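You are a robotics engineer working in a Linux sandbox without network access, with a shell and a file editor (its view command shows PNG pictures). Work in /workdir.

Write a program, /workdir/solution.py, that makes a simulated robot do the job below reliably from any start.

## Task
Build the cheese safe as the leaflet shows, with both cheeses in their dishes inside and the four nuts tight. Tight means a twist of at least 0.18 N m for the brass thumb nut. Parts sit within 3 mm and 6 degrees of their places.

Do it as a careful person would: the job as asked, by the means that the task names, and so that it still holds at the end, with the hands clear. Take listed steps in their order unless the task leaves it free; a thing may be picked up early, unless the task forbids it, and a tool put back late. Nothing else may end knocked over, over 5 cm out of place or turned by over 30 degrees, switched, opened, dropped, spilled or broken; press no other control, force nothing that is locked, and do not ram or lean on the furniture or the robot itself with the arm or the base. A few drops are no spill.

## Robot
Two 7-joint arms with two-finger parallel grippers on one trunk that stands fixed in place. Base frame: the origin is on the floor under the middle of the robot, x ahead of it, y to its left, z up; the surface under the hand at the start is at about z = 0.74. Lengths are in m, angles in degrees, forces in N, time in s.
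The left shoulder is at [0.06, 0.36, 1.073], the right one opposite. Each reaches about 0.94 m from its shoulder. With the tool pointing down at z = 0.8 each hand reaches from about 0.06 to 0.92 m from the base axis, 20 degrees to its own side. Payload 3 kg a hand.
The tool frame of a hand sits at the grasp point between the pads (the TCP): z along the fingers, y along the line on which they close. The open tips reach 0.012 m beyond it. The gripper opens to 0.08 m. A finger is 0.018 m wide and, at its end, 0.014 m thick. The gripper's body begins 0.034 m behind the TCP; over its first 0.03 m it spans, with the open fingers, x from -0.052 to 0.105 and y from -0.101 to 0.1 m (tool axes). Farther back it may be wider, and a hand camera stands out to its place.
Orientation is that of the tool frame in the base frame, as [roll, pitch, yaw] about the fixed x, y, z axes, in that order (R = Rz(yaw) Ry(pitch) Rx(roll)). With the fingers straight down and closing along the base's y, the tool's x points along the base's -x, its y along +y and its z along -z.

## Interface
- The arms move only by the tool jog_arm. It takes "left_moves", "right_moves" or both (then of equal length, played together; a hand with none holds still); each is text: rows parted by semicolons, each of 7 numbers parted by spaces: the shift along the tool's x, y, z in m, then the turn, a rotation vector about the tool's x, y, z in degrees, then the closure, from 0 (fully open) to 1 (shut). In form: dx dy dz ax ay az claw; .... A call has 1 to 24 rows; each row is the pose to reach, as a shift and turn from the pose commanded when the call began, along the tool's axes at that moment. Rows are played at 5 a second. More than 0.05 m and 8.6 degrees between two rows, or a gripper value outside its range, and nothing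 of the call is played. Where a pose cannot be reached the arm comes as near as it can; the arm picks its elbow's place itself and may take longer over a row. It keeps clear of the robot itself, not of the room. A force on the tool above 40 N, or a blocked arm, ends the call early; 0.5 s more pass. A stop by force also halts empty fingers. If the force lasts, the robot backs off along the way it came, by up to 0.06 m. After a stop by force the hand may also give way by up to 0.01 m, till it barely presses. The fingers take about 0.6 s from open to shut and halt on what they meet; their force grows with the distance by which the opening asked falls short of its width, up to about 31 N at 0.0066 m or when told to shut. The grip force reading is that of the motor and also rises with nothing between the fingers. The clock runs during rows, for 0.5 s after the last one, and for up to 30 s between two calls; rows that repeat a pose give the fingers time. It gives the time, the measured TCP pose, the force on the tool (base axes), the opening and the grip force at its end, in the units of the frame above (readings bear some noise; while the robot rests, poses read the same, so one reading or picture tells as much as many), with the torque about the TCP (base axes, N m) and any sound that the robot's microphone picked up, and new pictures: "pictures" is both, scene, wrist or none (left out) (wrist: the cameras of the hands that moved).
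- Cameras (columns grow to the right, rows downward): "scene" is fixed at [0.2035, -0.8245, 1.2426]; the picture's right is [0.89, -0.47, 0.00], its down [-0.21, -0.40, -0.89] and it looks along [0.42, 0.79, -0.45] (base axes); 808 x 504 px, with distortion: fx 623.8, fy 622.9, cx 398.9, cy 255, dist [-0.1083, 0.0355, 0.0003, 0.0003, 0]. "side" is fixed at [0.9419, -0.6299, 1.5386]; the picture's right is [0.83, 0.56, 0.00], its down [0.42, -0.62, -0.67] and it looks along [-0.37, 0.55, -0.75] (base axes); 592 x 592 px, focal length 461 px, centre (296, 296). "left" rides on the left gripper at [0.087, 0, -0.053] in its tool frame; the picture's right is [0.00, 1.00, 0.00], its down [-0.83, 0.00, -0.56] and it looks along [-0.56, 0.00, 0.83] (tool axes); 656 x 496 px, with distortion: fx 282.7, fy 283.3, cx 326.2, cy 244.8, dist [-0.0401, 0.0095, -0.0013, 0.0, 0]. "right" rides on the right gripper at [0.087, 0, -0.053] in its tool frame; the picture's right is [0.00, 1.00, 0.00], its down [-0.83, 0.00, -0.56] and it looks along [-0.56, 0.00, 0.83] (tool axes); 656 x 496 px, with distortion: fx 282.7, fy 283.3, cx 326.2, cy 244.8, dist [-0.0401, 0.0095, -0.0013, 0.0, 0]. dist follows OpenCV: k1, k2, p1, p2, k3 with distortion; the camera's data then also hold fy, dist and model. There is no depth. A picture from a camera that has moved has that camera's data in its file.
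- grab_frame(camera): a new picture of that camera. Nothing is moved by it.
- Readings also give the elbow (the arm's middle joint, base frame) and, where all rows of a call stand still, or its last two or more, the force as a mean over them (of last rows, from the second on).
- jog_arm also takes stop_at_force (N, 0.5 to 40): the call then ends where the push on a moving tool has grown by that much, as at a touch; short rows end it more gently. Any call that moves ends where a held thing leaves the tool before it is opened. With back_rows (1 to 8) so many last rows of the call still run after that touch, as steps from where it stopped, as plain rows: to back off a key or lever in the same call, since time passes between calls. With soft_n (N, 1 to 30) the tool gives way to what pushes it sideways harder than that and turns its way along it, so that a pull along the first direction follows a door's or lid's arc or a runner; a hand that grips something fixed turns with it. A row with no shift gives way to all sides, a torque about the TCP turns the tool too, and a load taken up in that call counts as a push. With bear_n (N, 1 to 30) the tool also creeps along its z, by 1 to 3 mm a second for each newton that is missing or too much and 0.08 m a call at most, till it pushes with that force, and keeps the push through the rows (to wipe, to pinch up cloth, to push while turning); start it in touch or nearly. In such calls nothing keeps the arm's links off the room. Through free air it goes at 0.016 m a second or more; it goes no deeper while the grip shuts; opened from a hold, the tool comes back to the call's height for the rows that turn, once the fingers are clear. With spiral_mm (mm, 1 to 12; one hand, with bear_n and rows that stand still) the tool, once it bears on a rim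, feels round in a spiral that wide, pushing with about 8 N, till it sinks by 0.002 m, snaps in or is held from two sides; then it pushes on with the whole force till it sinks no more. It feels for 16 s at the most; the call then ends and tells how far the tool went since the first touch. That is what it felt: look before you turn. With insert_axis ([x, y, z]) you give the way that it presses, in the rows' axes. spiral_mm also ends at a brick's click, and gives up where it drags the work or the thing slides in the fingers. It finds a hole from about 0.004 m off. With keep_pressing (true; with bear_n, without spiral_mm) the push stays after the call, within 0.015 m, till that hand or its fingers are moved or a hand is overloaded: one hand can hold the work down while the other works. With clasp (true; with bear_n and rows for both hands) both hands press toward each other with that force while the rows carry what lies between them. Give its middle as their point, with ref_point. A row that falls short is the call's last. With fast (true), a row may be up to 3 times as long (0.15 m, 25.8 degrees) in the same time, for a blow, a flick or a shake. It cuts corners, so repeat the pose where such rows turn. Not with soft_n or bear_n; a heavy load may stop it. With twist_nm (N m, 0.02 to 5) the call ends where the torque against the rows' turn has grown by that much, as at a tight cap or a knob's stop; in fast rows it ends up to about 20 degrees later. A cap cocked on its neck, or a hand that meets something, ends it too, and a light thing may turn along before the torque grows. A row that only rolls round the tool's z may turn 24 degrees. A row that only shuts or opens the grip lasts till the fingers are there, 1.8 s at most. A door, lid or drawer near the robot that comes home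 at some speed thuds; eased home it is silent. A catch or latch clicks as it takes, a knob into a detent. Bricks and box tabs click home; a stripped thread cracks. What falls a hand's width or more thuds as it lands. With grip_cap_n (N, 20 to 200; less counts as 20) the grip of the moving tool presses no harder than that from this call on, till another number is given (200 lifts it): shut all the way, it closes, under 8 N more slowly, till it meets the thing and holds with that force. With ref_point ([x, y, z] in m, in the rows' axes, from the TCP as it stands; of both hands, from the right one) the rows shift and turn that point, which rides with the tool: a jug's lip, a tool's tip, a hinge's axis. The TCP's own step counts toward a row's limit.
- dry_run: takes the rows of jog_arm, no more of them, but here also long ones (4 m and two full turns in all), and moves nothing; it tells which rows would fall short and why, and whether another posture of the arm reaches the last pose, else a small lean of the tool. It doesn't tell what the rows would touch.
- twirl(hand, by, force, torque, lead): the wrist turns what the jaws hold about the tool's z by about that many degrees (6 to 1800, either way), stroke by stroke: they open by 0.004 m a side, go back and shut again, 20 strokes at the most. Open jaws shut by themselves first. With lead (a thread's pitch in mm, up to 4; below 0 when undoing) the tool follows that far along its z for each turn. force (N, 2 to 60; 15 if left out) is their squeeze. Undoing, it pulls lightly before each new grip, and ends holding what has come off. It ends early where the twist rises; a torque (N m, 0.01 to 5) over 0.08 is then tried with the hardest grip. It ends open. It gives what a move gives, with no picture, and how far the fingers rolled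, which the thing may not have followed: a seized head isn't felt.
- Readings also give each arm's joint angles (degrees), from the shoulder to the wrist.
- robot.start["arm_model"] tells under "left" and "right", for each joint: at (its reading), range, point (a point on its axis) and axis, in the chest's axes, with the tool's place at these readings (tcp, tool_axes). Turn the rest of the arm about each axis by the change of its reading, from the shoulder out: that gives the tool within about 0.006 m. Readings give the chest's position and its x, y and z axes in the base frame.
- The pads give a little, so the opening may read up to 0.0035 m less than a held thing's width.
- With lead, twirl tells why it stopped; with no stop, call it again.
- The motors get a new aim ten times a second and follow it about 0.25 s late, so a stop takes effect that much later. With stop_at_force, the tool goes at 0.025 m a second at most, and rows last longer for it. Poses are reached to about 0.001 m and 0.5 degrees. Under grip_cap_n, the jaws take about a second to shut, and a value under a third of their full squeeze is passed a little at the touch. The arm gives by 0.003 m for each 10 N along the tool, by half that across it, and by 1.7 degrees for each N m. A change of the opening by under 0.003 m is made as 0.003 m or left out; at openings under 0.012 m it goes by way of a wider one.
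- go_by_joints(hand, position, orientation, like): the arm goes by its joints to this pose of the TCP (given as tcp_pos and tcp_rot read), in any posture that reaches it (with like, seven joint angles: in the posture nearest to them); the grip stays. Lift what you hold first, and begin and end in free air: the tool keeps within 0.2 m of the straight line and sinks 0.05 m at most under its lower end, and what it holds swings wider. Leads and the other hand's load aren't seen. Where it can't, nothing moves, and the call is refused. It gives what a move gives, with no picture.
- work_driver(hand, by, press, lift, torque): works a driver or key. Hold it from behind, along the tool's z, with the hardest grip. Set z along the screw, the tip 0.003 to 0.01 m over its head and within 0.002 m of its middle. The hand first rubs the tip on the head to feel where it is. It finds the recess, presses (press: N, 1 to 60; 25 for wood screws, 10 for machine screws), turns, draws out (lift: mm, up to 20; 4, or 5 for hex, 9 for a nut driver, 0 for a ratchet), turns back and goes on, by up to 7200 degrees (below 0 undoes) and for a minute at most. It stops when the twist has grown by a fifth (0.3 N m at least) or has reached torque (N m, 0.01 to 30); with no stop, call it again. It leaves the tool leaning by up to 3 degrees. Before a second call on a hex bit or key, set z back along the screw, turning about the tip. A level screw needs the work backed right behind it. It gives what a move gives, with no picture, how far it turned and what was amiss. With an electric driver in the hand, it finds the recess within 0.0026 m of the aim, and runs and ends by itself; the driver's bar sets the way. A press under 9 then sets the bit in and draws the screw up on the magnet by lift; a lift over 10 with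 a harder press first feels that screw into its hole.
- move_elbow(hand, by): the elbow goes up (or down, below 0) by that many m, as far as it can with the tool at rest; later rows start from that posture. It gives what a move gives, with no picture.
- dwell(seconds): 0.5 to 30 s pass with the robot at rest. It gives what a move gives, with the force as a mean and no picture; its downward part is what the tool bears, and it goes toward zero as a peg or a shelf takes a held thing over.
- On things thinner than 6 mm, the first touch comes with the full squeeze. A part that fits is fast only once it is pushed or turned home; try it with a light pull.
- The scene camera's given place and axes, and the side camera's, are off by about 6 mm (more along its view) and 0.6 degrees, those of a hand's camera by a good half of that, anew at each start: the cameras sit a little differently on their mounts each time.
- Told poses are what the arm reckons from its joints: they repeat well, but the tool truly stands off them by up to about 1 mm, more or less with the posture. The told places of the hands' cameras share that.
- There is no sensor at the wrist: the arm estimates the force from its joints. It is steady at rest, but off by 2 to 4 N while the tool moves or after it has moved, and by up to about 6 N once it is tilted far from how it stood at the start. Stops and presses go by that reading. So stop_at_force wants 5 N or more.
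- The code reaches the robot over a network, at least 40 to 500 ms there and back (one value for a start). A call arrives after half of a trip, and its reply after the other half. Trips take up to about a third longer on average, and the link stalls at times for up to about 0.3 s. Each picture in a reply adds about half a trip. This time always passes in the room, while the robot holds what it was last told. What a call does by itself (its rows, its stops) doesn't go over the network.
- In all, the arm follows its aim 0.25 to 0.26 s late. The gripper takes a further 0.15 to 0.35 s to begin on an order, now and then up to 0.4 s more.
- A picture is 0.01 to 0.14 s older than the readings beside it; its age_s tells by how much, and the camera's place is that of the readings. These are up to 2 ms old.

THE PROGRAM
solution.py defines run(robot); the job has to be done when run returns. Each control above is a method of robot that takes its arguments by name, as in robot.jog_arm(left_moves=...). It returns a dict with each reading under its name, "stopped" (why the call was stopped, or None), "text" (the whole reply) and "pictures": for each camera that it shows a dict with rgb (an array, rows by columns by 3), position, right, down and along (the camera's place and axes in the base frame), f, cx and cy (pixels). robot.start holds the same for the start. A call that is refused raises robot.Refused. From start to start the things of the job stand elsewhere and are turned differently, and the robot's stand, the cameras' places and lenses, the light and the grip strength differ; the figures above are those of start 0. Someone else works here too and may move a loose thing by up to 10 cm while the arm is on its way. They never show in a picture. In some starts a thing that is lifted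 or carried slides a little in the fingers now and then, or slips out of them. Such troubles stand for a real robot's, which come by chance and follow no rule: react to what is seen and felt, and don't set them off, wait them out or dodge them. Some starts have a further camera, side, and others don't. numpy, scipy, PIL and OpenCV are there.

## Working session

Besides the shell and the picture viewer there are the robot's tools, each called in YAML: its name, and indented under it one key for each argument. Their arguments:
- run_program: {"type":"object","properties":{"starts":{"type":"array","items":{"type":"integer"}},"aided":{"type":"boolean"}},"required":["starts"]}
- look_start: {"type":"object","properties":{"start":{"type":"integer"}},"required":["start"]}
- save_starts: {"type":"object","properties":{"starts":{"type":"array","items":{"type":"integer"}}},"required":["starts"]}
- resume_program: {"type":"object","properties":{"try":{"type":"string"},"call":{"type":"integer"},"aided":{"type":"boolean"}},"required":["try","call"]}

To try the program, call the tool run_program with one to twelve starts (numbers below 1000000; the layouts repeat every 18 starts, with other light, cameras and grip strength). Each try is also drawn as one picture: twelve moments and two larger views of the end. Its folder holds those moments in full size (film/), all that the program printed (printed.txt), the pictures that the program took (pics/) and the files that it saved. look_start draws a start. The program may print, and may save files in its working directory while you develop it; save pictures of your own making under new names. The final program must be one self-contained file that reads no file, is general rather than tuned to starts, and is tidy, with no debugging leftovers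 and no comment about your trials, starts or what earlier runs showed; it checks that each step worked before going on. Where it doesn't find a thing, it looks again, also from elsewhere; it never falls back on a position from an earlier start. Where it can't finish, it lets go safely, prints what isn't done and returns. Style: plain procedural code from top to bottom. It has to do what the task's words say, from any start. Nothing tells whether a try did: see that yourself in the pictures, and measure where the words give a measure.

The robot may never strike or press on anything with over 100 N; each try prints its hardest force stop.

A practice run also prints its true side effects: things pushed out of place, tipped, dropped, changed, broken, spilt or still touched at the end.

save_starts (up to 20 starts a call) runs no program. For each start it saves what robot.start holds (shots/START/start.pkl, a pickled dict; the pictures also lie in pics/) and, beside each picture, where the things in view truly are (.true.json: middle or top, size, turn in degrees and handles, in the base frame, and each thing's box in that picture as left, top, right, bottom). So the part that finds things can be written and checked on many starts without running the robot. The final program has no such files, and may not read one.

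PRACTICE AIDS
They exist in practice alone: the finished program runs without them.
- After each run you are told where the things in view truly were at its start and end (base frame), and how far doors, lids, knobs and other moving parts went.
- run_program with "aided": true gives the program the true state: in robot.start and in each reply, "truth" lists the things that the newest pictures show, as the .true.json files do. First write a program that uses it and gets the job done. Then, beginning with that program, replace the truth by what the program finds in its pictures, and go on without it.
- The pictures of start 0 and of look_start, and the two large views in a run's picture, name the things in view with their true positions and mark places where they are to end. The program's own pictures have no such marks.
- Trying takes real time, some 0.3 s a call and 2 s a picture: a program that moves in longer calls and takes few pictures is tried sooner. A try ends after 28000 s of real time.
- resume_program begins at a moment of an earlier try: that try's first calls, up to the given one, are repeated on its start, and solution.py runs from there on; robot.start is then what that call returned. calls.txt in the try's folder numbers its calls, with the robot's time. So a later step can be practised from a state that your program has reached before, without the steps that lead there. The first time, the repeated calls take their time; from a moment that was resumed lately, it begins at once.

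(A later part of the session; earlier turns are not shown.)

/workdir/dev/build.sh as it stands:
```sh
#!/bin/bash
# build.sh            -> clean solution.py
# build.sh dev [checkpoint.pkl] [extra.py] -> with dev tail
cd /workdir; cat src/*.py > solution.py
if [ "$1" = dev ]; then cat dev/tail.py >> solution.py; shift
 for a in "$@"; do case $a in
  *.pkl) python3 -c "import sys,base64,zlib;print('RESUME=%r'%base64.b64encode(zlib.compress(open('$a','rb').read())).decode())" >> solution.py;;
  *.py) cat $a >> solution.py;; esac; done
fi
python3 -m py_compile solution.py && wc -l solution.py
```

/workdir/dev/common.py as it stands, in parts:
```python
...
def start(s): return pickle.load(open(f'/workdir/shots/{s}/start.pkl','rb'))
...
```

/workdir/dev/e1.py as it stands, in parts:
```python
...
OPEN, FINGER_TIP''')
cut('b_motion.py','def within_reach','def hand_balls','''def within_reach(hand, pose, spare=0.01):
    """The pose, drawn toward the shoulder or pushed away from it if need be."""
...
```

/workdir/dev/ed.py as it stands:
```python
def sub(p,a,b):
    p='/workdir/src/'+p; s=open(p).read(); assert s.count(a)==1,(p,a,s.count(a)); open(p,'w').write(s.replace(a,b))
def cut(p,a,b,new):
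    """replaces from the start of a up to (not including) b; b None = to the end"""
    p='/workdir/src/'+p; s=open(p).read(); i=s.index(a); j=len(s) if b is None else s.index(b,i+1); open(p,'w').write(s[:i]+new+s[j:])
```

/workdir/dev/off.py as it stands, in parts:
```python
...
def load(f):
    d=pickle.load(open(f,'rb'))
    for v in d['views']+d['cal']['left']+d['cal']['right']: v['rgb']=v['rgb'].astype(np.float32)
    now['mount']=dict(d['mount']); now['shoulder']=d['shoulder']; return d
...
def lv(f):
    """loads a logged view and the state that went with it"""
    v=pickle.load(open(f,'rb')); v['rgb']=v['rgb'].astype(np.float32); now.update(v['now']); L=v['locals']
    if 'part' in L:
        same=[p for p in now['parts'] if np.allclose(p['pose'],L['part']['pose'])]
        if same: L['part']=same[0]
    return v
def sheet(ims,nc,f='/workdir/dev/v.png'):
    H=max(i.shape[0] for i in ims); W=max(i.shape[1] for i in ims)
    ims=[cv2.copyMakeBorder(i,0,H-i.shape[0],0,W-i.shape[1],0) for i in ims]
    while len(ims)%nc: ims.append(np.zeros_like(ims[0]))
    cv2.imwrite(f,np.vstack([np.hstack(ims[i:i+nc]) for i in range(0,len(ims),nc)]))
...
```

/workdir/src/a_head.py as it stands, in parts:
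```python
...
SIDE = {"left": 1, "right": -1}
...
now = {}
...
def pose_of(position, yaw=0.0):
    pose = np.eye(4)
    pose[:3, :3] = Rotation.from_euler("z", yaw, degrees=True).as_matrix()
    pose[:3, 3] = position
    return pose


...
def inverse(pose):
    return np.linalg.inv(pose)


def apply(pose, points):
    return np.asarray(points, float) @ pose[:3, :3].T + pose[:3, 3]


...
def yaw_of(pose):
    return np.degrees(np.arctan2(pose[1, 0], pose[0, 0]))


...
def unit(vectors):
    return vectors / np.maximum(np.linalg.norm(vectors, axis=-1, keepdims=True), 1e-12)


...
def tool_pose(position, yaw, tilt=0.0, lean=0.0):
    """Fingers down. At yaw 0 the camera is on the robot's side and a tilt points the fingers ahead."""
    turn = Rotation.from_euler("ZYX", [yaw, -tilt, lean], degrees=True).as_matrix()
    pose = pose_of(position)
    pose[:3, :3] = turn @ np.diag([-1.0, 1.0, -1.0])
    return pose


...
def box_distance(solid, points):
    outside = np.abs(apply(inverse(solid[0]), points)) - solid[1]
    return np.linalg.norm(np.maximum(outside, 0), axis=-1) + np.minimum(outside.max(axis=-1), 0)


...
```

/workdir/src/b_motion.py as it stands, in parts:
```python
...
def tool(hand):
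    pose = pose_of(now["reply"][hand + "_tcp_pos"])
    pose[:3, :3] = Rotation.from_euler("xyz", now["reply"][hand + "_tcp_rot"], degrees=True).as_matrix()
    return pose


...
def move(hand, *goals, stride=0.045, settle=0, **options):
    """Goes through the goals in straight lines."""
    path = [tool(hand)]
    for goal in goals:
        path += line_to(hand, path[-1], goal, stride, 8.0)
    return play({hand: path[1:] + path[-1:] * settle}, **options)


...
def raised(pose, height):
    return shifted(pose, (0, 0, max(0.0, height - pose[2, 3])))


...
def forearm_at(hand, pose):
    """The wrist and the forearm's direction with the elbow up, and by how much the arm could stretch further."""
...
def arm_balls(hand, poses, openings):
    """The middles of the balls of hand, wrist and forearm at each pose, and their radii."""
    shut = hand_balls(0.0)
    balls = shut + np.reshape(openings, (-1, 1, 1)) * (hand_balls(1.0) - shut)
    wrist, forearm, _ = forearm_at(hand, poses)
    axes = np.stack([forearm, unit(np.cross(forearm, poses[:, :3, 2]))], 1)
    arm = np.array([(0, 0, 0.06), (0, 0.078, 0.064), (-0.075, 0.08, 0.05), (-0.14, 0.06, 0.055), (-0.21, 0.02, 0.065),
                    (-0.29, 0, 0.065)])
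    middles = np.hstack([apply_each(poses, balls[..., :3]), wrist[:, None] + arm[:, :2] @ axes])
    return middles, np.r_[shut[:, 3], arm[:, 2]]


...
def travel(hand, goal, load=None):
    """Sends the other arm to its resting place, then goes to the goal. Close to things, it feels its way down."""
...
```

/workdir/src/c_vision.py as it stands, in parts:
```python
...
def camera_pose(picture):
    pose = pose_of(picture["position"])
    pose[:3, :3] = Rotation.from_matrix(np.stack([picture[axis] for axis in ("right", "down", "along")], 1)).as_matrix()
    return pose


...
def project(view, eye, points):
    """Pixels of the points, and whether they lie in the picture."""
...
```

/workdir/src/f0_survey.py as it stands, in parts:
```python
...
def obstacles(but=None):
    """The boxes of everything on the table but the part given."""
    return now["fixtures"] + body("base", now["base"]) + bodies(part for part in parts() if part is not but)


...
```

```bash
cd /workdir && export OMP_NUM_THREADS=1 && cat > dev/y1.py <<'EOF'
exec(open('/workdir/dev/off.py').read())
v=lv('runs/037_start609/v308.pkl'); part=v['locals']['part']
pose=pose_of((0.8641,0.0542,0.7632)); pose[:3,:3]=Rotation.from_euler('xyz',[-179.8,28.1,165.0],degrees=True).as_matrix()
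m,r=arm_balls('left',pose[None],0.05)
for s in obstacles(part):
    d=box_distance(s,m)[0]-r
    if d.min()<0.04: print(s[0][:3,3],s[1],d.argmin(),d.min(), m[0,d.argmin()])
print(np.c_[m[0,-9:],r[-9:]]); print(now['base'][:3,3],yaw_of(now['base']), forearm_at('left',pose))
S=pickle.load(open('shots/15/start.pkl','rb')); A=S['arm_model']['left']
def fk(q):
    P=np.array(A['point']);X=np.array(A['axis']);t=np.array(A['tcp']);P=np.vstack([P,t])
    for i in range(7):
        R=Rotation.from_rotvec(np.radians(q[i]-A['at'][i])*X[i]).as_matrix()
        P[i+1:]=(P[i+1:]-P[i])@R.T+P[i]; X[i+1:]=X[i+1:]@R.T
    return P+S['chest position']
print(fk([17,77,7,48,-17,27,15]))
EOF
python3 dev/y1.py; grep -h "leant\|touched" runs/0[23]*/events.txt | cut -c1-150 | sort | uniq | wc -l;  grep -l "leant" runs/*/log.txt; ls runs/037_start609/film
```

```text
[ 0.9876 -0.0294  0.8649] [0.21 0.01 0.15] 0 0.031569303035477406 [0.8733 0.0848 0.7613]
[ 1.0089 -0.0302  0.7425] [0.21   0.105  0.0025] 0 0.029196509394324242 [0.8733 0.0848 0.7613]
[0.7567 0.2242 0.755 ] [0.092 0.097 0.015] 34 0.013673139776430386 [0.7561 0.0834 0.7794]
[[0.8028 0.0711 0.8823 0.05  ]
 [0.7801 0.0774 0.9264 0.07  ]
 [0.7551 0.0843 0.9749 0.065 ]
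 [0.7009 0.1162 0.9051 0.06  ]
 [0.7329 0.1871 0.9114 0.064 ]
 [0.677  0.2105 0.9557 0.05  ]
 [0.6196 0.211  0.9923 0.055 ]
 [0.5503 0.1948 1.0301 0.065 ]
 [0.4817 0.1996 1.0755 0.065 ]]
[ 0.4938 -0.0113  0.7397] 76.07681866273252 (array([0.7009, 0.1162, 0.9051]), array([ 0.7561, -0.2877, -0.5878]), np.float64(0.013438597986228484))
[[0.0599 0.3601 1.073 ]
 [0.0599 0.3601 1.073 ]
 [0.3544 0.2701 1.1441]
 [0.369  0.255  1.0643]
 [0.7065 0.1226 0.9132]
 [0.7065 0.1226 0.9132]
 [0.8223 0.0678 0.8606]
 [0.8689 0.0551 0.7731]]
8
runs/015_start0/log.txt
runs/016_start0/log.txt
runs/018_start10/log.txt
runs/027_start404/log.txt
runs/033_start505/log.txt
runs/037_start609/log.txt
00_0s.png
01_35s.png
02_92s.png
03_132s.png
04_198s.png
05_278s.png
06_346s.png
07_479s.png
08_835s.png
09_1156s.png
10_1304s.png
11_1498s.png
```

```bash
cd /workdir && grep -h "leant" runs/015_start0/log.txt runs/016_start0/log.txt runs/018_start10/log.txt runs/027_start404/log.txt runs/033_start505/log.txt | grep EVENT | cut -c1-120; cat > dev/t_pic.py <<'EOF'
def resumed(robot):
    for c in ('scene', 'side', 'right'):
        try:
            r = robot.grab_frame(camera=c)
            cv2.imwrite('my_%s.png' % c, r['pictures'][c]['rgb'][:, :, ::-1])
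        except Exception as e: print(c, e)
    now['reply'] = r
    goal = tool_pose((0.62, -0.25, 0.98), 0, 0); 
    for yaw, tilt in ((-90, -30), (-60, -30)):
        g = pose_of((0.66, -0.22, 0.98)); 
        g[:3, :3] = tool_pose((0, 0, 0), yaw, tilt)[:3, :3]
        print(move('right', raised(tool('right'), 1.1), raised(g, 1.1), g, settle=1))
        r = robot.grab_frame(camera='right'); cv2.imwrite('my_r%d.png' % yaw, r['pictures']['right']['rgb'][:, :, ::-1])
EOF
dev/build.sh dev runs/037_start609/cp303.pkl dev/t_pic.py; grep -n "def tool_pose" -A5 src/a_head.py
```

```text
[76] EVENT ['the left forearm leant on something, up to 30 N']
[265] EVENT ['the right forearm leant on something, up to 18 N']
[270] EVENT ['the right forearm leant on something, up to 11 N']
[271] EVENT ['the right forearm leant on something, up to 46 N', 'hardest press of base, trunk or arm so far: 46 N']
[272] EVENT ['the right forearm leant on something, up to 13 N', 'hardest press of base, trunk or arm so far: 46 N']
[273] EVENT ['the right forearm leant on something, up to 6 N', 'hardest press of base, trunk or arm so far: 46 N']
[276] EVENT ['the right forearm leant on something, up to 15 N', 'hardest press of base, trunk or arm so far: 46 N']
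[277] EVENT ['the right forearm leant on something, up to 8 N', 'hardest press of base, trunk or arm so far: 46 N']
[278] EVENT ['the right forearm leant on something, up to 6 N', 'hardest press of base, trunk or arm so far: 46 N']
[281] EVENT ['the right forearm leant on something, up to 15 N', 'hardest press of base, trunk or arm so far: 46 N']
[282] EVENT ['the right forearm leant on something, up to 44 N', 'hardest press of base, trunk or arm so far: 46 N']
[283] EVENT ['the right forearm leant on something, up to 6 N', 'hardest press of base, trunk or arm so far: 46 N']
[284] EVENT ['the right forearm leant on something, up to 5 N', 'hardest press of base, trunk or arm so far: 46 N']
[287] EVENT ['the right forearm leant on something, up to 14 N', 'hardest press of base, trunk or arm so far: 46 N']
[288] EVENT ['the right forearm leant on something, up to 46 N', 'hardest press of base, trunk or arm so far: 46 N']
[289] EVENT ['the right forearm leant on something, up to 14 N', 'hardest press of base, trunk or arm so far: 46 N']
[290] EVENT ['the right forearm leant on something, up to 5 N', 'hardest press of base, trunk or arm so far: 46 N']
[293] EVENT ['the right forearm leant on something, up to 12 N', 'hardest press of base, trunk or arm so far: 46 N']
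[294] EVENT ['the right forearm leant on something, up to 46 N', 'hardest press of base, trunk or arm so far: 46 N']
[295] EVENT ['the right forearm leant on something, up to 10 N', 'hardest press of base, trunk or arm so far: 46 N']
[296] EVENT ['the right forearm leant on something, up to 5 N', 'hardest press of base, trunk or arm so far: 46 N']
[299] EVENT ['the right forearm leant on something, up to 12 N', 'hardest press of base, trunk or arm so far: 46 N']
[300] EVENT ['the right forearm leant on something, up to 46 N', 'hardest press of base, trunk or arm so far: 46 N']
[301] EVENT ['the right forearm leant on something, up to 13 N', 'hardest press of base, trunk or arm so far: 46 N']
[302] EVENT ['the right forearm leant on something, up to 5 N', 'hardest press of base, trunk or arm so far: 46 N']
[305] EVENT ['the right forearm leant on something, up to 14 N', 'hardest press of base, trunk or arm so far: 46 N']
[306] EVENT ['the right forearm leant on something, up to 46 N', 'hardest press of base, trunk or arm so far: 46 N']
[307] EVENT ['the right forearm leant on something, up to 11 N', 'hardest press of base, trunk or arm so far: 46 N']
[308] EVENT ['the right forearm leant on something, up to 5 N', 'hardest press of base, trunk or arm so far: 46 N']
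[224] EVENT ['the left forearm leant on something, up to 38 N']
[225] EVENT ['the left forearm leant on something, up to 13 N']
[226] EVENT ['the left forearm leant on something, up to 12 N']
[84] EVENT ['the right forearm leant on something, up to 11 N']
[87] EVENT ['the right forearm leant on something, up to 26 N']
2211 solution.py
136:def tool_pose(position, yaw, tilt=0.0, lean=0.0):
137-    """Fingers down. At yaw 0 the camera is on the robot's side and a tilt points the fingers ahead."""
138-    turn = Rotation.from_euler("ZYX", [yaw, -tilt, lean], degrees=True).as_matrix()
139-    pose = pose_of(position)
140-    pose[:3, :3] = turn @ np.diag([-1.0, 1.0, -1.0])
141-    return pose
```

resume_program:
  try: "037_start609"
  call: 311

```text
start 609: the program crashed; ended at 1098 s after 3 calls; force stops 0; side effects: cs nut2 is still touched; picture: runs/041_start609/film.png
truly, at the start (base frame, m): cheese safe base middle [0.495, -0.011, 0.813], turned -104.0 degrees; corner post middle [0.569, 0.338, 0.802], turned -115.0 degrees; corner post middle [0.544, 0.285, 0.802], turned -115.0 degrees; corner post middle [0.52, 0.233, 0.802], turned -25.0 degrees; corner post middle [0.496, 0.18, 0.802], turned 65.0 degrees; gauze panel middle [0.692, 0.254, 0.798], turned -114.0 degrees; gauze panel middle [0.735, 0.234, 0.798], turned -114.0 degrees; gauze panel middle [0.779, 0.215, 0.798], turned -114.0 degrees; back board middle [0.823, 0.195, 0.798], turned -114.0 degrees; small cured cheese middle [0.699, 0.003, 0.759], turned 141.0 degrees; small cured cheese middle [0.433, -0.258, 0.759], turned -30.0 degrees; cheese safe roof middle [0.744, -0.303, 0.758], turned -88.0 degrees; brass thumb nut middle [0.617, -0.504, 0.748], turned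 -130.0 degrees; brass thumb nut middle [0.824, -0.443, 0.748], turned 29.0 degrees; brass thumb nut middle [0.861, 0.053, 0.748], turned 176.0 degrees; brass thumb nut middle [0.7, -0.071, 0.748], turned -165.0 degrees
truly, at the end (base frame, m): cheese safe base middle [0.493, -0.012, 0.813], turned -104.0 degrees; corner post middle [0.554, -0.111, 0.812], turned 77.0 degrees; corner post middle [0.434, 0.088, 0.812], turned -103.0 degrees; corner post middle [0.394, -0.071, 0.812], turned -15.0 degrees; corner post middle [0.593, 0.049, 0.812], turned 167.0 degrees; gauze panel middle [0.474, -0.091, 0.814], turned -14.0 degrees; gauze panel middle [0.574, -0.03, 0.814], turned -104.0 degrees; gauze panel middle [0.513, 0.069, 0.814], turned -14.0 degrees; back board middle [0.415, 0.008, 0.814], turned -104.0 degrees; small cured cheese middle [0.501, 0.02, 0.783], turned -157.0 degrees; small cured cheese middle [0.485, -0.043, 0.783], turned 1.0 degrees; cheese safe roof middle [0.493, -0.011, 0.88], turned -104.0 degrees; brass thumb nut middle [0.553, -0.111, 0.88], turned -112.0 degrees; brass thumb nut middle [0.593, 0.048, 0.88], turned 30.0 degrees; brass thumb nut middle [0.86, 0.055, 0.748], turned 177.0 degrees; brass thumb nut middle [0.394, -0.072, 0.88], turned -149.0 degrees
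[306] CRASH e.loads(zlib.decompress(base64.b64decode(RESUME)))); resumed(robot)
                                                                             ~~~~~~~^^^^^^
Traceback (most recent call last):
  File "solution.py", line 2197, in run
    print('END t=%.0f calls %d views %d cpu %.0f' % (now['reply']['time'], DEV['n'], DEV['views'], _time.process_time() - t0))
                                                     ~~~~~~~~~~~~^^^^^^^^
KeyError: 'time'
```

```bash
cd /workdir && ls runs/041_start609 runs/041_start609/pics; sed -i "s/    now\['reply'\] = r$//" dev/t_pic.py; dev/build.sh dev runs/037_start609/cp303.pkl dev/t_pic.py; grep -n "leant" -B3 runs/033_start505/log.txt | cut -c1-150 | head; grep -E "^(8[3-7])\b" runs/033_start505/track.txt | cut -c1-170;  grep -E "^(22[3-6])\b" runs/027_start404/track.txt | cut -c1-170
```

```text
runs/041_start609:
calls.txt
events.txt
film
film.png
log.txt
my_right.png
my_scene.png
my_side.png
pics
printed.txt
solution.py

runs/041_start609/pics:
361_scene.json
361_scene.png
362_side.json
362_side.png
363_right.json
363_right.png
2211 solution.py
30-[82] EVENT ease nut lean 179 -> 180 cost 7.5
31-[82]   plan nut right 180 -180 (0, 62) 7.5 tool tilt 1 -> 0 target [ 560. -390.  740.] lean 180
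32-[84] EVENT jog_arm STOPPED stopped in row 3 (right hand): the arm was blocked; the commanded pose is now the measured one
33:[84] EVENT ['the right forearm leant on something, up to 11 N']
34:[84] jog_arm ['the right forearm leant on something, up to 11 N']
--
36-[84]   plan nut right 180 180 (0, 36) 9.5 tool tilt 1 -> 0 target [ 560. -390.  740.] lean 180
37-[86] STRAIGHTEN right [-24. -67.  42. 158.  39.  83. -72.] [ 26. -49.   0. 161.   0.  68. -35.]
38-[87] EVENT jog_arm STOPPED stopped in row 9 (right hand): the arm was blocked; the commanded pose is now the measured one
39:[87] EVENT ['the right forearm leant on something, up to 26 N']
83 move r t=208.1 p [ 319.8 -229.   890.6] rot [-179.5    0.8 -117.7] w 51.1 F [1.3 0.5 0.8] elbow [ -42 -289 1375] q [ -7 -30  46 174  40  34 -62]
84 move r t=210.1 p [ 320.8 -229.2  827.8] rot [ 180.     0.8 -117.7] w 51.1 F [ 1.4 -0.8  0.8] elbow [ -25 -169 1324] q [-43 -37  92 168  77  38 -86]
85 move r t=226.4 p [ 321.  -229.1 1069.5] rot [-179.8    0.7 -117.9] w 51.1 F [ 0.   0.3 -0.4] elbow [-160 -201 1255] q [-24 -67  42 158  39  83 -72]
86 go_over r t=228.7 p [ 321.  -229.1 1069.1] rot [-179.7    0.5 -118.1] w 51.1 F [ 0.2 -0.4  1.6] elbow [-106 -442 1342] q [ 26 -49   0 161   0  68 -35]
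87 move r t=232.4 p [ 320.1 -228.4  826.2] rot [-179.9    0.4 -117.6] w 51.1 F [0.3 1.4 0.9] elbow [ -42 -153 1304] q [-43 -42  93 168  80  43 -87]
223 lower l t=532.4 p [672.5  68.9 855.9] rot [-179.9   53.4 -174. ] w 23.7 F [ 0.8 -0.1  0.2] elbow [ 173   78 1192] q [ 81  59 -54 121  10 -16  54]
224 lower l t=534.2 p [673.   65.  850.8] rot [-179.1   53.7 -173.6] w 23.7 F [ 0.   0.3 -0.2] elbow [ 174   76 1186] q [ 81  60 -53 120  11 -16  54]
225 set_fingers l t=535.9 p [673.3  64.7 851.2] rot [-178.9   53.8 -173.5] w 39.7 F [0.1 0.3 0.1] elbow [ 175   76 1186] q [ 80  60 -53 120  11 -16  54]
226 move l t=537.2 p [673.4  66.2 879.7] rot [-179.1   53.7 -173.6] w 39.7 F [ 1.8 -0.7  1. ] elbow [ 168   83 1208] q [ 82  56 -55 122  10 -15  52]
```

resume_program:
  try: "037_start609"
  call: 311

```text
start 609: the program ran to its end; ended at 1105 s after 7 calls; force stops 0; side effects: cs nut2 is still touched; cs nut1 is still touched; picture: runs/042_start609/film.png
truly, at the start (base frame, m): cheese safe base middle [0.495, -0.011, 0.813], turned -104.0 degrees; corner post middle [0.569, 0.338, 0.802], turned -115.0 degrees; corner post middle [0.544, 0.285, 0.802], turned -115.0 degrees; corner post middle [0.52, 0.233, 0.802], turned -25.0 degrees; corner post middle [0.496, 0.18, 0.802], turned 65.0 degrees; gauze panel middle [0.692, 0.254, 0.798], turned -114.0 degrees; gauze panel middle [0.735, 0.234, 0.798], turned -114.0 degrees; gauze panel middle [0.779, 0.215, 0.798], turned -114.0 degrees; back board middle [0.823, 0.195, 0.798], turned -114.0 degrees; small cured cheese middle [0.699, 0.003, 0.759], turned 141.0 degrees; small cured cheese middle [0.433, -0.258, 0.759], turned -30.0 degrees; cheese safe roof middle [0.744, -0.303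, 0.758], turned -88.0 degrees; brass thumb nut middle [0.617, -0.504, 0.748], turned -130.0 degrees; brass thumb nut middle [0.824, -0.443, 0.748], turned 29.0 degrees; brass thumb nut middle [0.861, 0.053, 0.748], turned 176.0 degrees; brass thumb nut middle [0.7, -0.071, 0.748], turned -165.0 degrees
truly, at the end (base frame, m): cheese safe base middle [0.493, -0.012, 0.813], turned -104.0 degrees; corner post middle [0.554, -0.111, 0.812], turned 77.0 degrees; corner post middle [0.394, -0.071, 0.812], turned -15.0 degrees; corner post middle [0.593, 0.049, 0.812], turned 167.0 degrees; gauze panel middle [0.474, -0.091, 0.814], turned -14.0 degrees; gauze panel middle [0.574, -0.03, 0.814], turned -104.0 degrees; gauze panel middle [0.513, 0.069, 0.814], turned -14.0 degrees; small cured cheese middle [0.501, 0.02, 0.783], turned -157.0 degrees; small cured cheese middle [0.485, -0.043, 0.783], turned 1.0 degrees; cheese safe roof middle [0.493, -0.011, 0.88], turned -104.0 degrees; brass thumb nut middle [0.553, -0.111, 0.88], turned -112.0 degrees; brass thumb nut middle [0.592, 0.048, 0.88], turned 30.0 degrees; brass thumb nut middle [0.86, 0.055, 0.748], turned 177.0 degrees; brass thumb nut middle [0.394, -0.072, 0.88], turned -149.0 degrees; cheese safe leaflet middle [0.997, -0.03, 0.873], turned -90.0 degrees; panel stand middle [0.757, 0.224, 0.755], turned -114.0 degrees
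True
True
[307] ['the left forearm leant on something, up to 7 N']
[309] ['the left forearm leant on something, up to 8 N']
END t=1105 calls 310 views 0 cpu 0
```

```bash
cd /workdir && python3 - <<'EOF'
exec(open('/workdir/dev/off.py').read())
d='runs/042_start609/'
sheet([cv2.imread(d+f) for f in ('my_scene.png','my_side.png','my_r-90.png','my_r-60.png')],2)
EOF
```

```text
(no output)
```

View /workdir/dev/v.png

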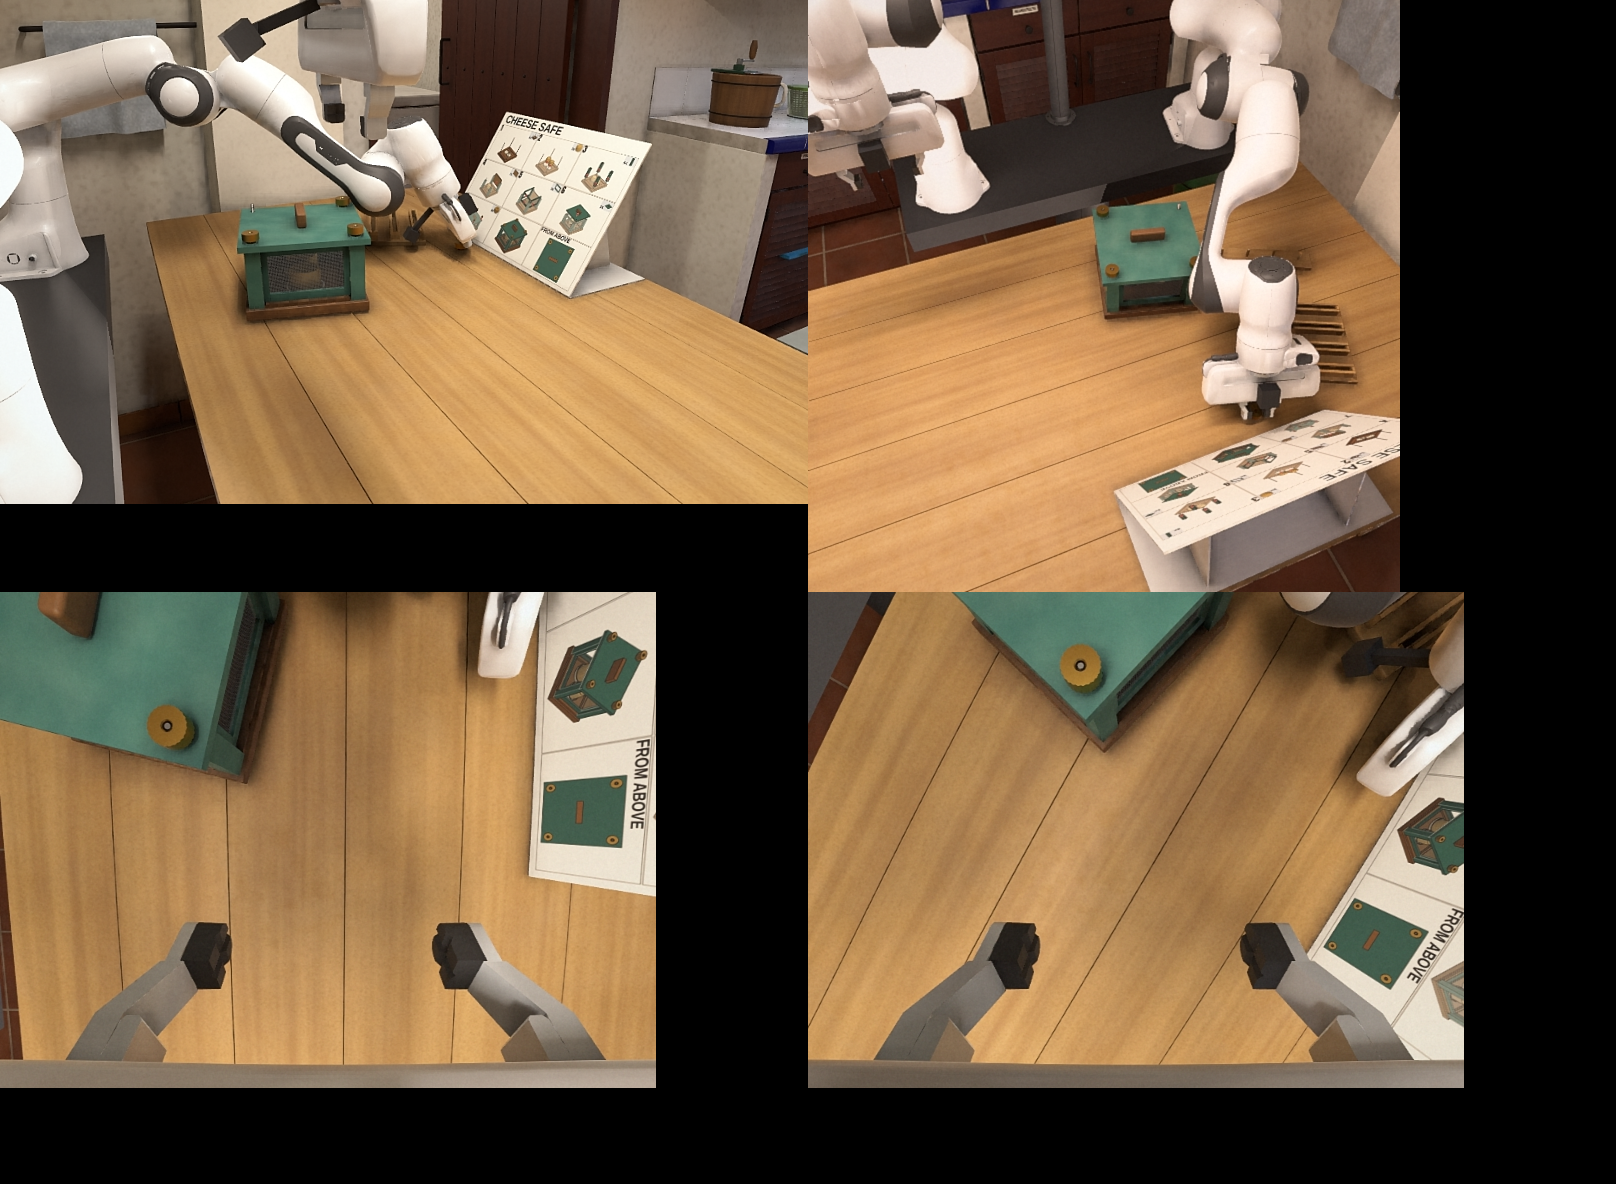

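```bash
cd /workdir && grep -n "def project" -A12 src/c_vision.py; grep -n "def view_of\|def look\b\|def look(" -A14 src/c_vision.py; cat runs/042_start609/pics/*side.json | head -30; ls runs/042_start609/pics
```

```text
33:def project(view, eye, points):
34-    """Pixels of the points, and whether they lie in the picture."""
35-    local = apply(inverse(eye), points)
36-    flat = local[..., :2] / np.maximum(local[..., 2:], 1e-3)
37-    x, y = flat[..., 0], flat[..., 1]
38-    k1, k2, p1, p2, _ = view["dist"]
39-    r2 = x * x + y * y
40-    radial = 1 + k1 * r2 + k2 * r2 * r2
41-    bent = np.stack([x * radial + 2 * p1 * x * y + p2 * (r2 + 2 * x * x),
42-                     y * radial + p1 * (r2 + 2 * y * y) + 2 * p2 * x * y], -1)
43-    pixels = np.clip(bent * view["focal"] + view["centre"], -5000, 5000)
44-    inside = (pixels > 3).all(-1) & (pixels < np.array(view["rgb"].shape[1::-1]) - 4).all(-1)
45-    return pixels, inside & (local[..., 2] > 0.02) & (r2 < 3)
9:def view_of(name, picture):
10-    rgb = cv2.GaussianBlur(picture["rgb"].astype(np.float32), (0, 0), 0.7) * now["balance"][name]
11-    view = {"name": name, "rgb": rgb, "focal": np.array([picture["f"], picture.get("fy", picture["f"])]),
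12-            "centre": np.array([picture["cx"], picture["cy"]]), "dist": picture.get("dist", np.zeros(5)),
13-            "told": camera_pose(picture), "solids": []}
14-    if name in HANDS:
15-        frame, half = tool(name), width(name) / 2
16-        view["tool"] = frame
17-        view["solids"] = [box(frame, (-0.022, -0.105, -0.11), (0.022, 0.105, -0.033))]
18-        for flip in (frame, frame @ turned(z=180)):
19-            view["solids"] += [box(flip, (-0.009, half, -0.01), (0.009, half + 0.016, 0.012)),
20-                               box(flip, (-0.01, half + 0.004, -0.018), (0.01, half + 0.021, -0.004)),
21-                               box(flip, (-0.011, half + 0.004, -0.036), (0.011, half + 0.028, -0.016))]
22-    return view
23-
--
25:def look(name):
26-    return view_of(name, now["robot"].grab_frame(camera=name)["pictures"][name])
27-
28-
29-def eye_of(view):
30-    return view["tool"] @ now["mount"][view["name"]] if "tool" in view else view["told"]
31-
32-
33-def project(view, eye, points):
34-    """Pixels of the points, and whether they lie in the picture."""
35-    local = apply(inverse(eye), points)
36-    flat = local[..., :2] / np.maximum(local[..., 2:], 1e-3)
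37-    x, y = flat[..., 0], flat[..., 1]
38-    k1, k2, p1, p2, _ = view["dist"]
39-    r2 = x * x + y * y
{"position": [1.1365, -0.3367, 1.6332], "right": [0.3449, 0.9386, 0.0], "down": [0.7493, -0.2754, -0.6023], "along": [-0.5653, 0.2078, -0.7983], "f": 509.0, "cx": 296.0, "cy": 296.0, "age_s": 0.027}362_scene.json
362_scene.png
363_side.json
363_side.png
364_right.json
364_right.png
366_right.json
366_right.png
368_right.json
368_right.png
```

```bash
cd /workdir && cat > dev/y2.py <<'EOF'
exec(open('/workdir/dev/off.py').read())
import json
v=lv('runs/037_start609/v308.pkl')
def pic(f):
    p=json.load(open(f+'.json')); p['rgb']=cv2.imread(f+'.png')
    return {"rgb":p['rgb'],"focal":np.array([p['f'],p.get('fy',p['f'])]),"centre":np.array([p['cx'],p['cy']]),"dist":p.get('dist',np.zeros(5)),"told":camera_pose(p)}
def P(p,r):
    pose=pose_of(p); pose[:3,:3]=Rotation.from_euler('xyz',r,degrees=True).as_matrix(); return pose
def over(w,arms):
    im=w['rgb'].copy()
    for h,pose in arms:
        m,r=arm_balls(h,pose[None],0.05); m=m[0,-9:]; r=r[-9:]
        uv=project(w,w['told'],m)[0]; z=apply(inverse(w['told']),m)[:,2]
        for a,b,c in zip(uv,r,z): cv2.circle(im,tuple(a.round().astype(int)),int(w['focal'][0]*b/c),(0,0,255),1)
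    return im
ims=[over(pic('runs/042_start609/pics/'+n),[('left',P((0.8643,0.054,0.7654),[179.7,28.2,164.7]))]) for n in ('362_scene','363_side')]
ims+=[over(pic('start0/pics/000_'+n),[('left',P([0.4941,0.2419,1.0257],[180,0,-179.9])),('right',P([0.5122,-0.2608,1.0653],[179.9,.1,-179.9]))]) for n in ('scene','side')]
sheet(ims,2)
EOF
python3 dev/y2.py
```

```text
(no output)
```

View /workdir/dev/v.png

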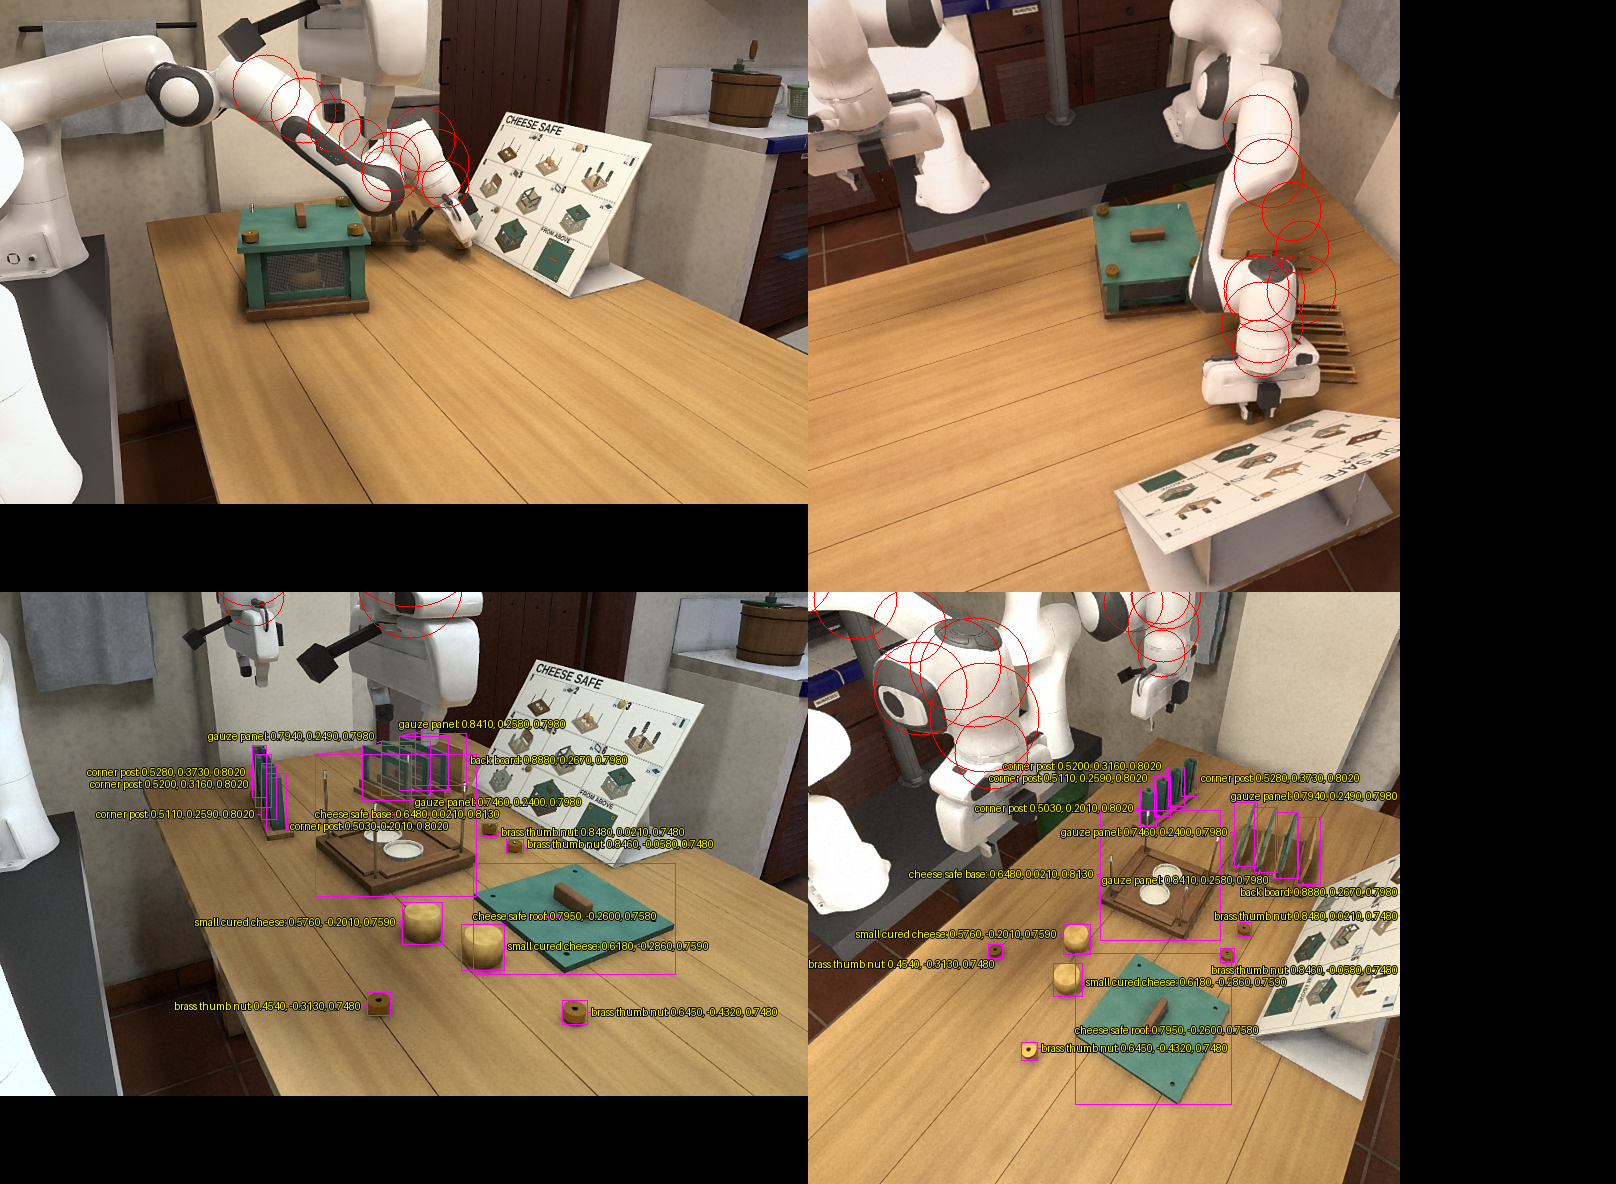

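```bash
cd /workdir && cat > dev/t_pic.py <<'EOF'
def resumed(robot):
    import pickle
    out = []
    for hand, p, yaw, tilt in (('right', (0.80, -0.25, 0.80), 0, 20), ('right', (0.55, -0.32, 0.80), 0, 0), ('left', (0.66, 0.0, 0.95), -20, 0)):
        travel(hand, tool_pose(p, yaw, tilt))
        for c in ('scene', 'side'):
            r = robot.grab_frame(camera=c)
            out.append((hand, tool(hand), r['pictures'][c]))
    pickle.dump(out, open('my.pkl', 'wb'))
EOF
dev/build.sh dev runs/037_start609/cp303.pkl dev/t_pic.py
```

```text
2207 solution.py
```

resume_program:
  try: "037_start609"
  call: 303

```text
start 609: the program ran to its end; ended at 1099 s after 12 calls; force stops 0; side effects: none; picture: runs/043_start609/film.png
truly, at the start (base frame, m): cheese safe base middle [0.495, -0.011, 0.813], turned -104.0 degrees; corner post middle [0.569, 0.338, 0.802], turned -115.0 degrees; corner post middle [0.544, 0.285, 0.802], turned -115.0 degrees; corner post middle [0.52, 0.233, 0.802], turned -25.0 degrees; corner post middle [0.496, 0.18, 0.802], turned 65.0 degrees; gauze panel middle [0.692, 0.254, 0.798], turned -114.0 degrees; gauze panel middle [0.735, 0.234, 0.798], turned -114.0 degrees; gauze panel middle [0.779, 0.215, 0.798], turned -114.0 degrees; back board middle [0.823, 0.195, 0.798], turned -114.0 degrees; small cured cheese middle [0.699, 0.003, 0.759], turned 141.0 degrees; small cured cheese middle [0.433, -0.258, 0.759], turned -30.0 degrees; cheese safe roof middle [0.744, -0.303, 0.758], turned -88.0 degrees; brass thumb nut middle [0.617, -0.504, 0.748], turned -130.0 degrees; brass thumb nut middle [0.824, -0.443, 0.748], turned 29.0 degrees; brass thumb nut middle [0.861, 0.053, 0.748], turned 176.0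 degrees; brass thumb nut middle [0.7, -0.071, 0.748], turned -165.0 degrees
truly, at the end (base frame, m): cheese safe base middle [0.494, -0.012, 0.813], turned -104.0 degrees; corner post middle [0.554, -0.111, 0.812], turned 77.0 degrees; corner post middle [0.434, 0.088, 0.812], turned -103.0 degrees; corner post middle [0.394, -0.071, 0.812], turned -15.0 degrees; corner post middle [0.593, 0.049, 0.812], turned 167.0 degrees; gauze panel middle [0.474, -0.091, 0.814], turned -14.0 degrees; gauze panel middle [0.574, -0.03, 0.814], turned -104.0 degrees; gauze panel middle [0.514, 0.069, 0.814], turned -14.0 degrees; back board middle [0.415, 0.008, 0.814], turned -104.0 degrees; small cured cheese middle [0.502, 0.02, 0.783], turned -157.0 degrees; small cured cheese middle [0.486, -0.043, 0.783], turned 1.0 degrees; cheese safe roof middle [0.494, -0.011, 0.88], turned -104.0 degrees; brass thumb nut middle [0.553, -0.111, 0.88], turned -112.0 degrees; brass thumb nut middle [0.593, 0.048, 0.88], turned 30.0 degrees; brass thumb nut middle [0.861, 0.053, 0.748], turned 176.0 degrees; brass thumb nut middle [0.394, -0.071, 0.88], turned -149.0 degrees

END t=1098 calls 315 views 0 cpu 0
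```

```bash
cd /workdir && ls -ld --time-style=full-iso runs/03[89]* runs/04* | cut -c30-100; python3 - <<'EOF'
exec(open('/workdir/dev/ed.py').read())
sub('b_motion.py','axes = np.stack([forearm, unit(np.cross(forearm, poses[:, :3, 2]))], 1)','axes = np.stack([forearm, SIDE[hand] * unit(np.cross(poses[:, :3, 2], forearm))], 1)')
EOF
cat > dev/y3.py <<'EOF'
exec(open('/workdir/dev/y2.py').read().split('ims=[')[0])
ims=[]
for h,pose,p in pickle.load(open('runs/043_start609/my.pkl','rb')):
    w={"rgb":np.ascontiguousarray(p['rgb'][:,:,::-1]),"focal":np.array([p['f'],p.get('fy',p['f'])]),"centre":np.array([p['cx'],p['cy']]),"dist":p.get('dist',np.zeros(5)),"told":camera_pose(p)}
    ims.append(over(w,[(h,pose)]))
ims=ims[1::2]+[over(pic('runs/042_start609/pics/363_side'),[('left',P((0.8643,0.054,0.7654),[179.7,28.2,164.7]))])]
sheet(ims,2)
EOF
python3 dev/y3.py
```

```text
 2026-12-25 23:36:00.477778917 +0000 runs/038_start611
 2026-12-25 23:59:14.125829854 +0000 runs/039_start611
 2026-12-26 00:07:11.453847300 +0000 runs/040_start611
 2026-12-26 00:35:32.265909463 +0000 runs/041_start609
 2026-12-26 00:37:18.885913360 +0000 runs/042_start609
 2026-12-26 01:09:02.537982937 +0000 runs/043_start609
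```

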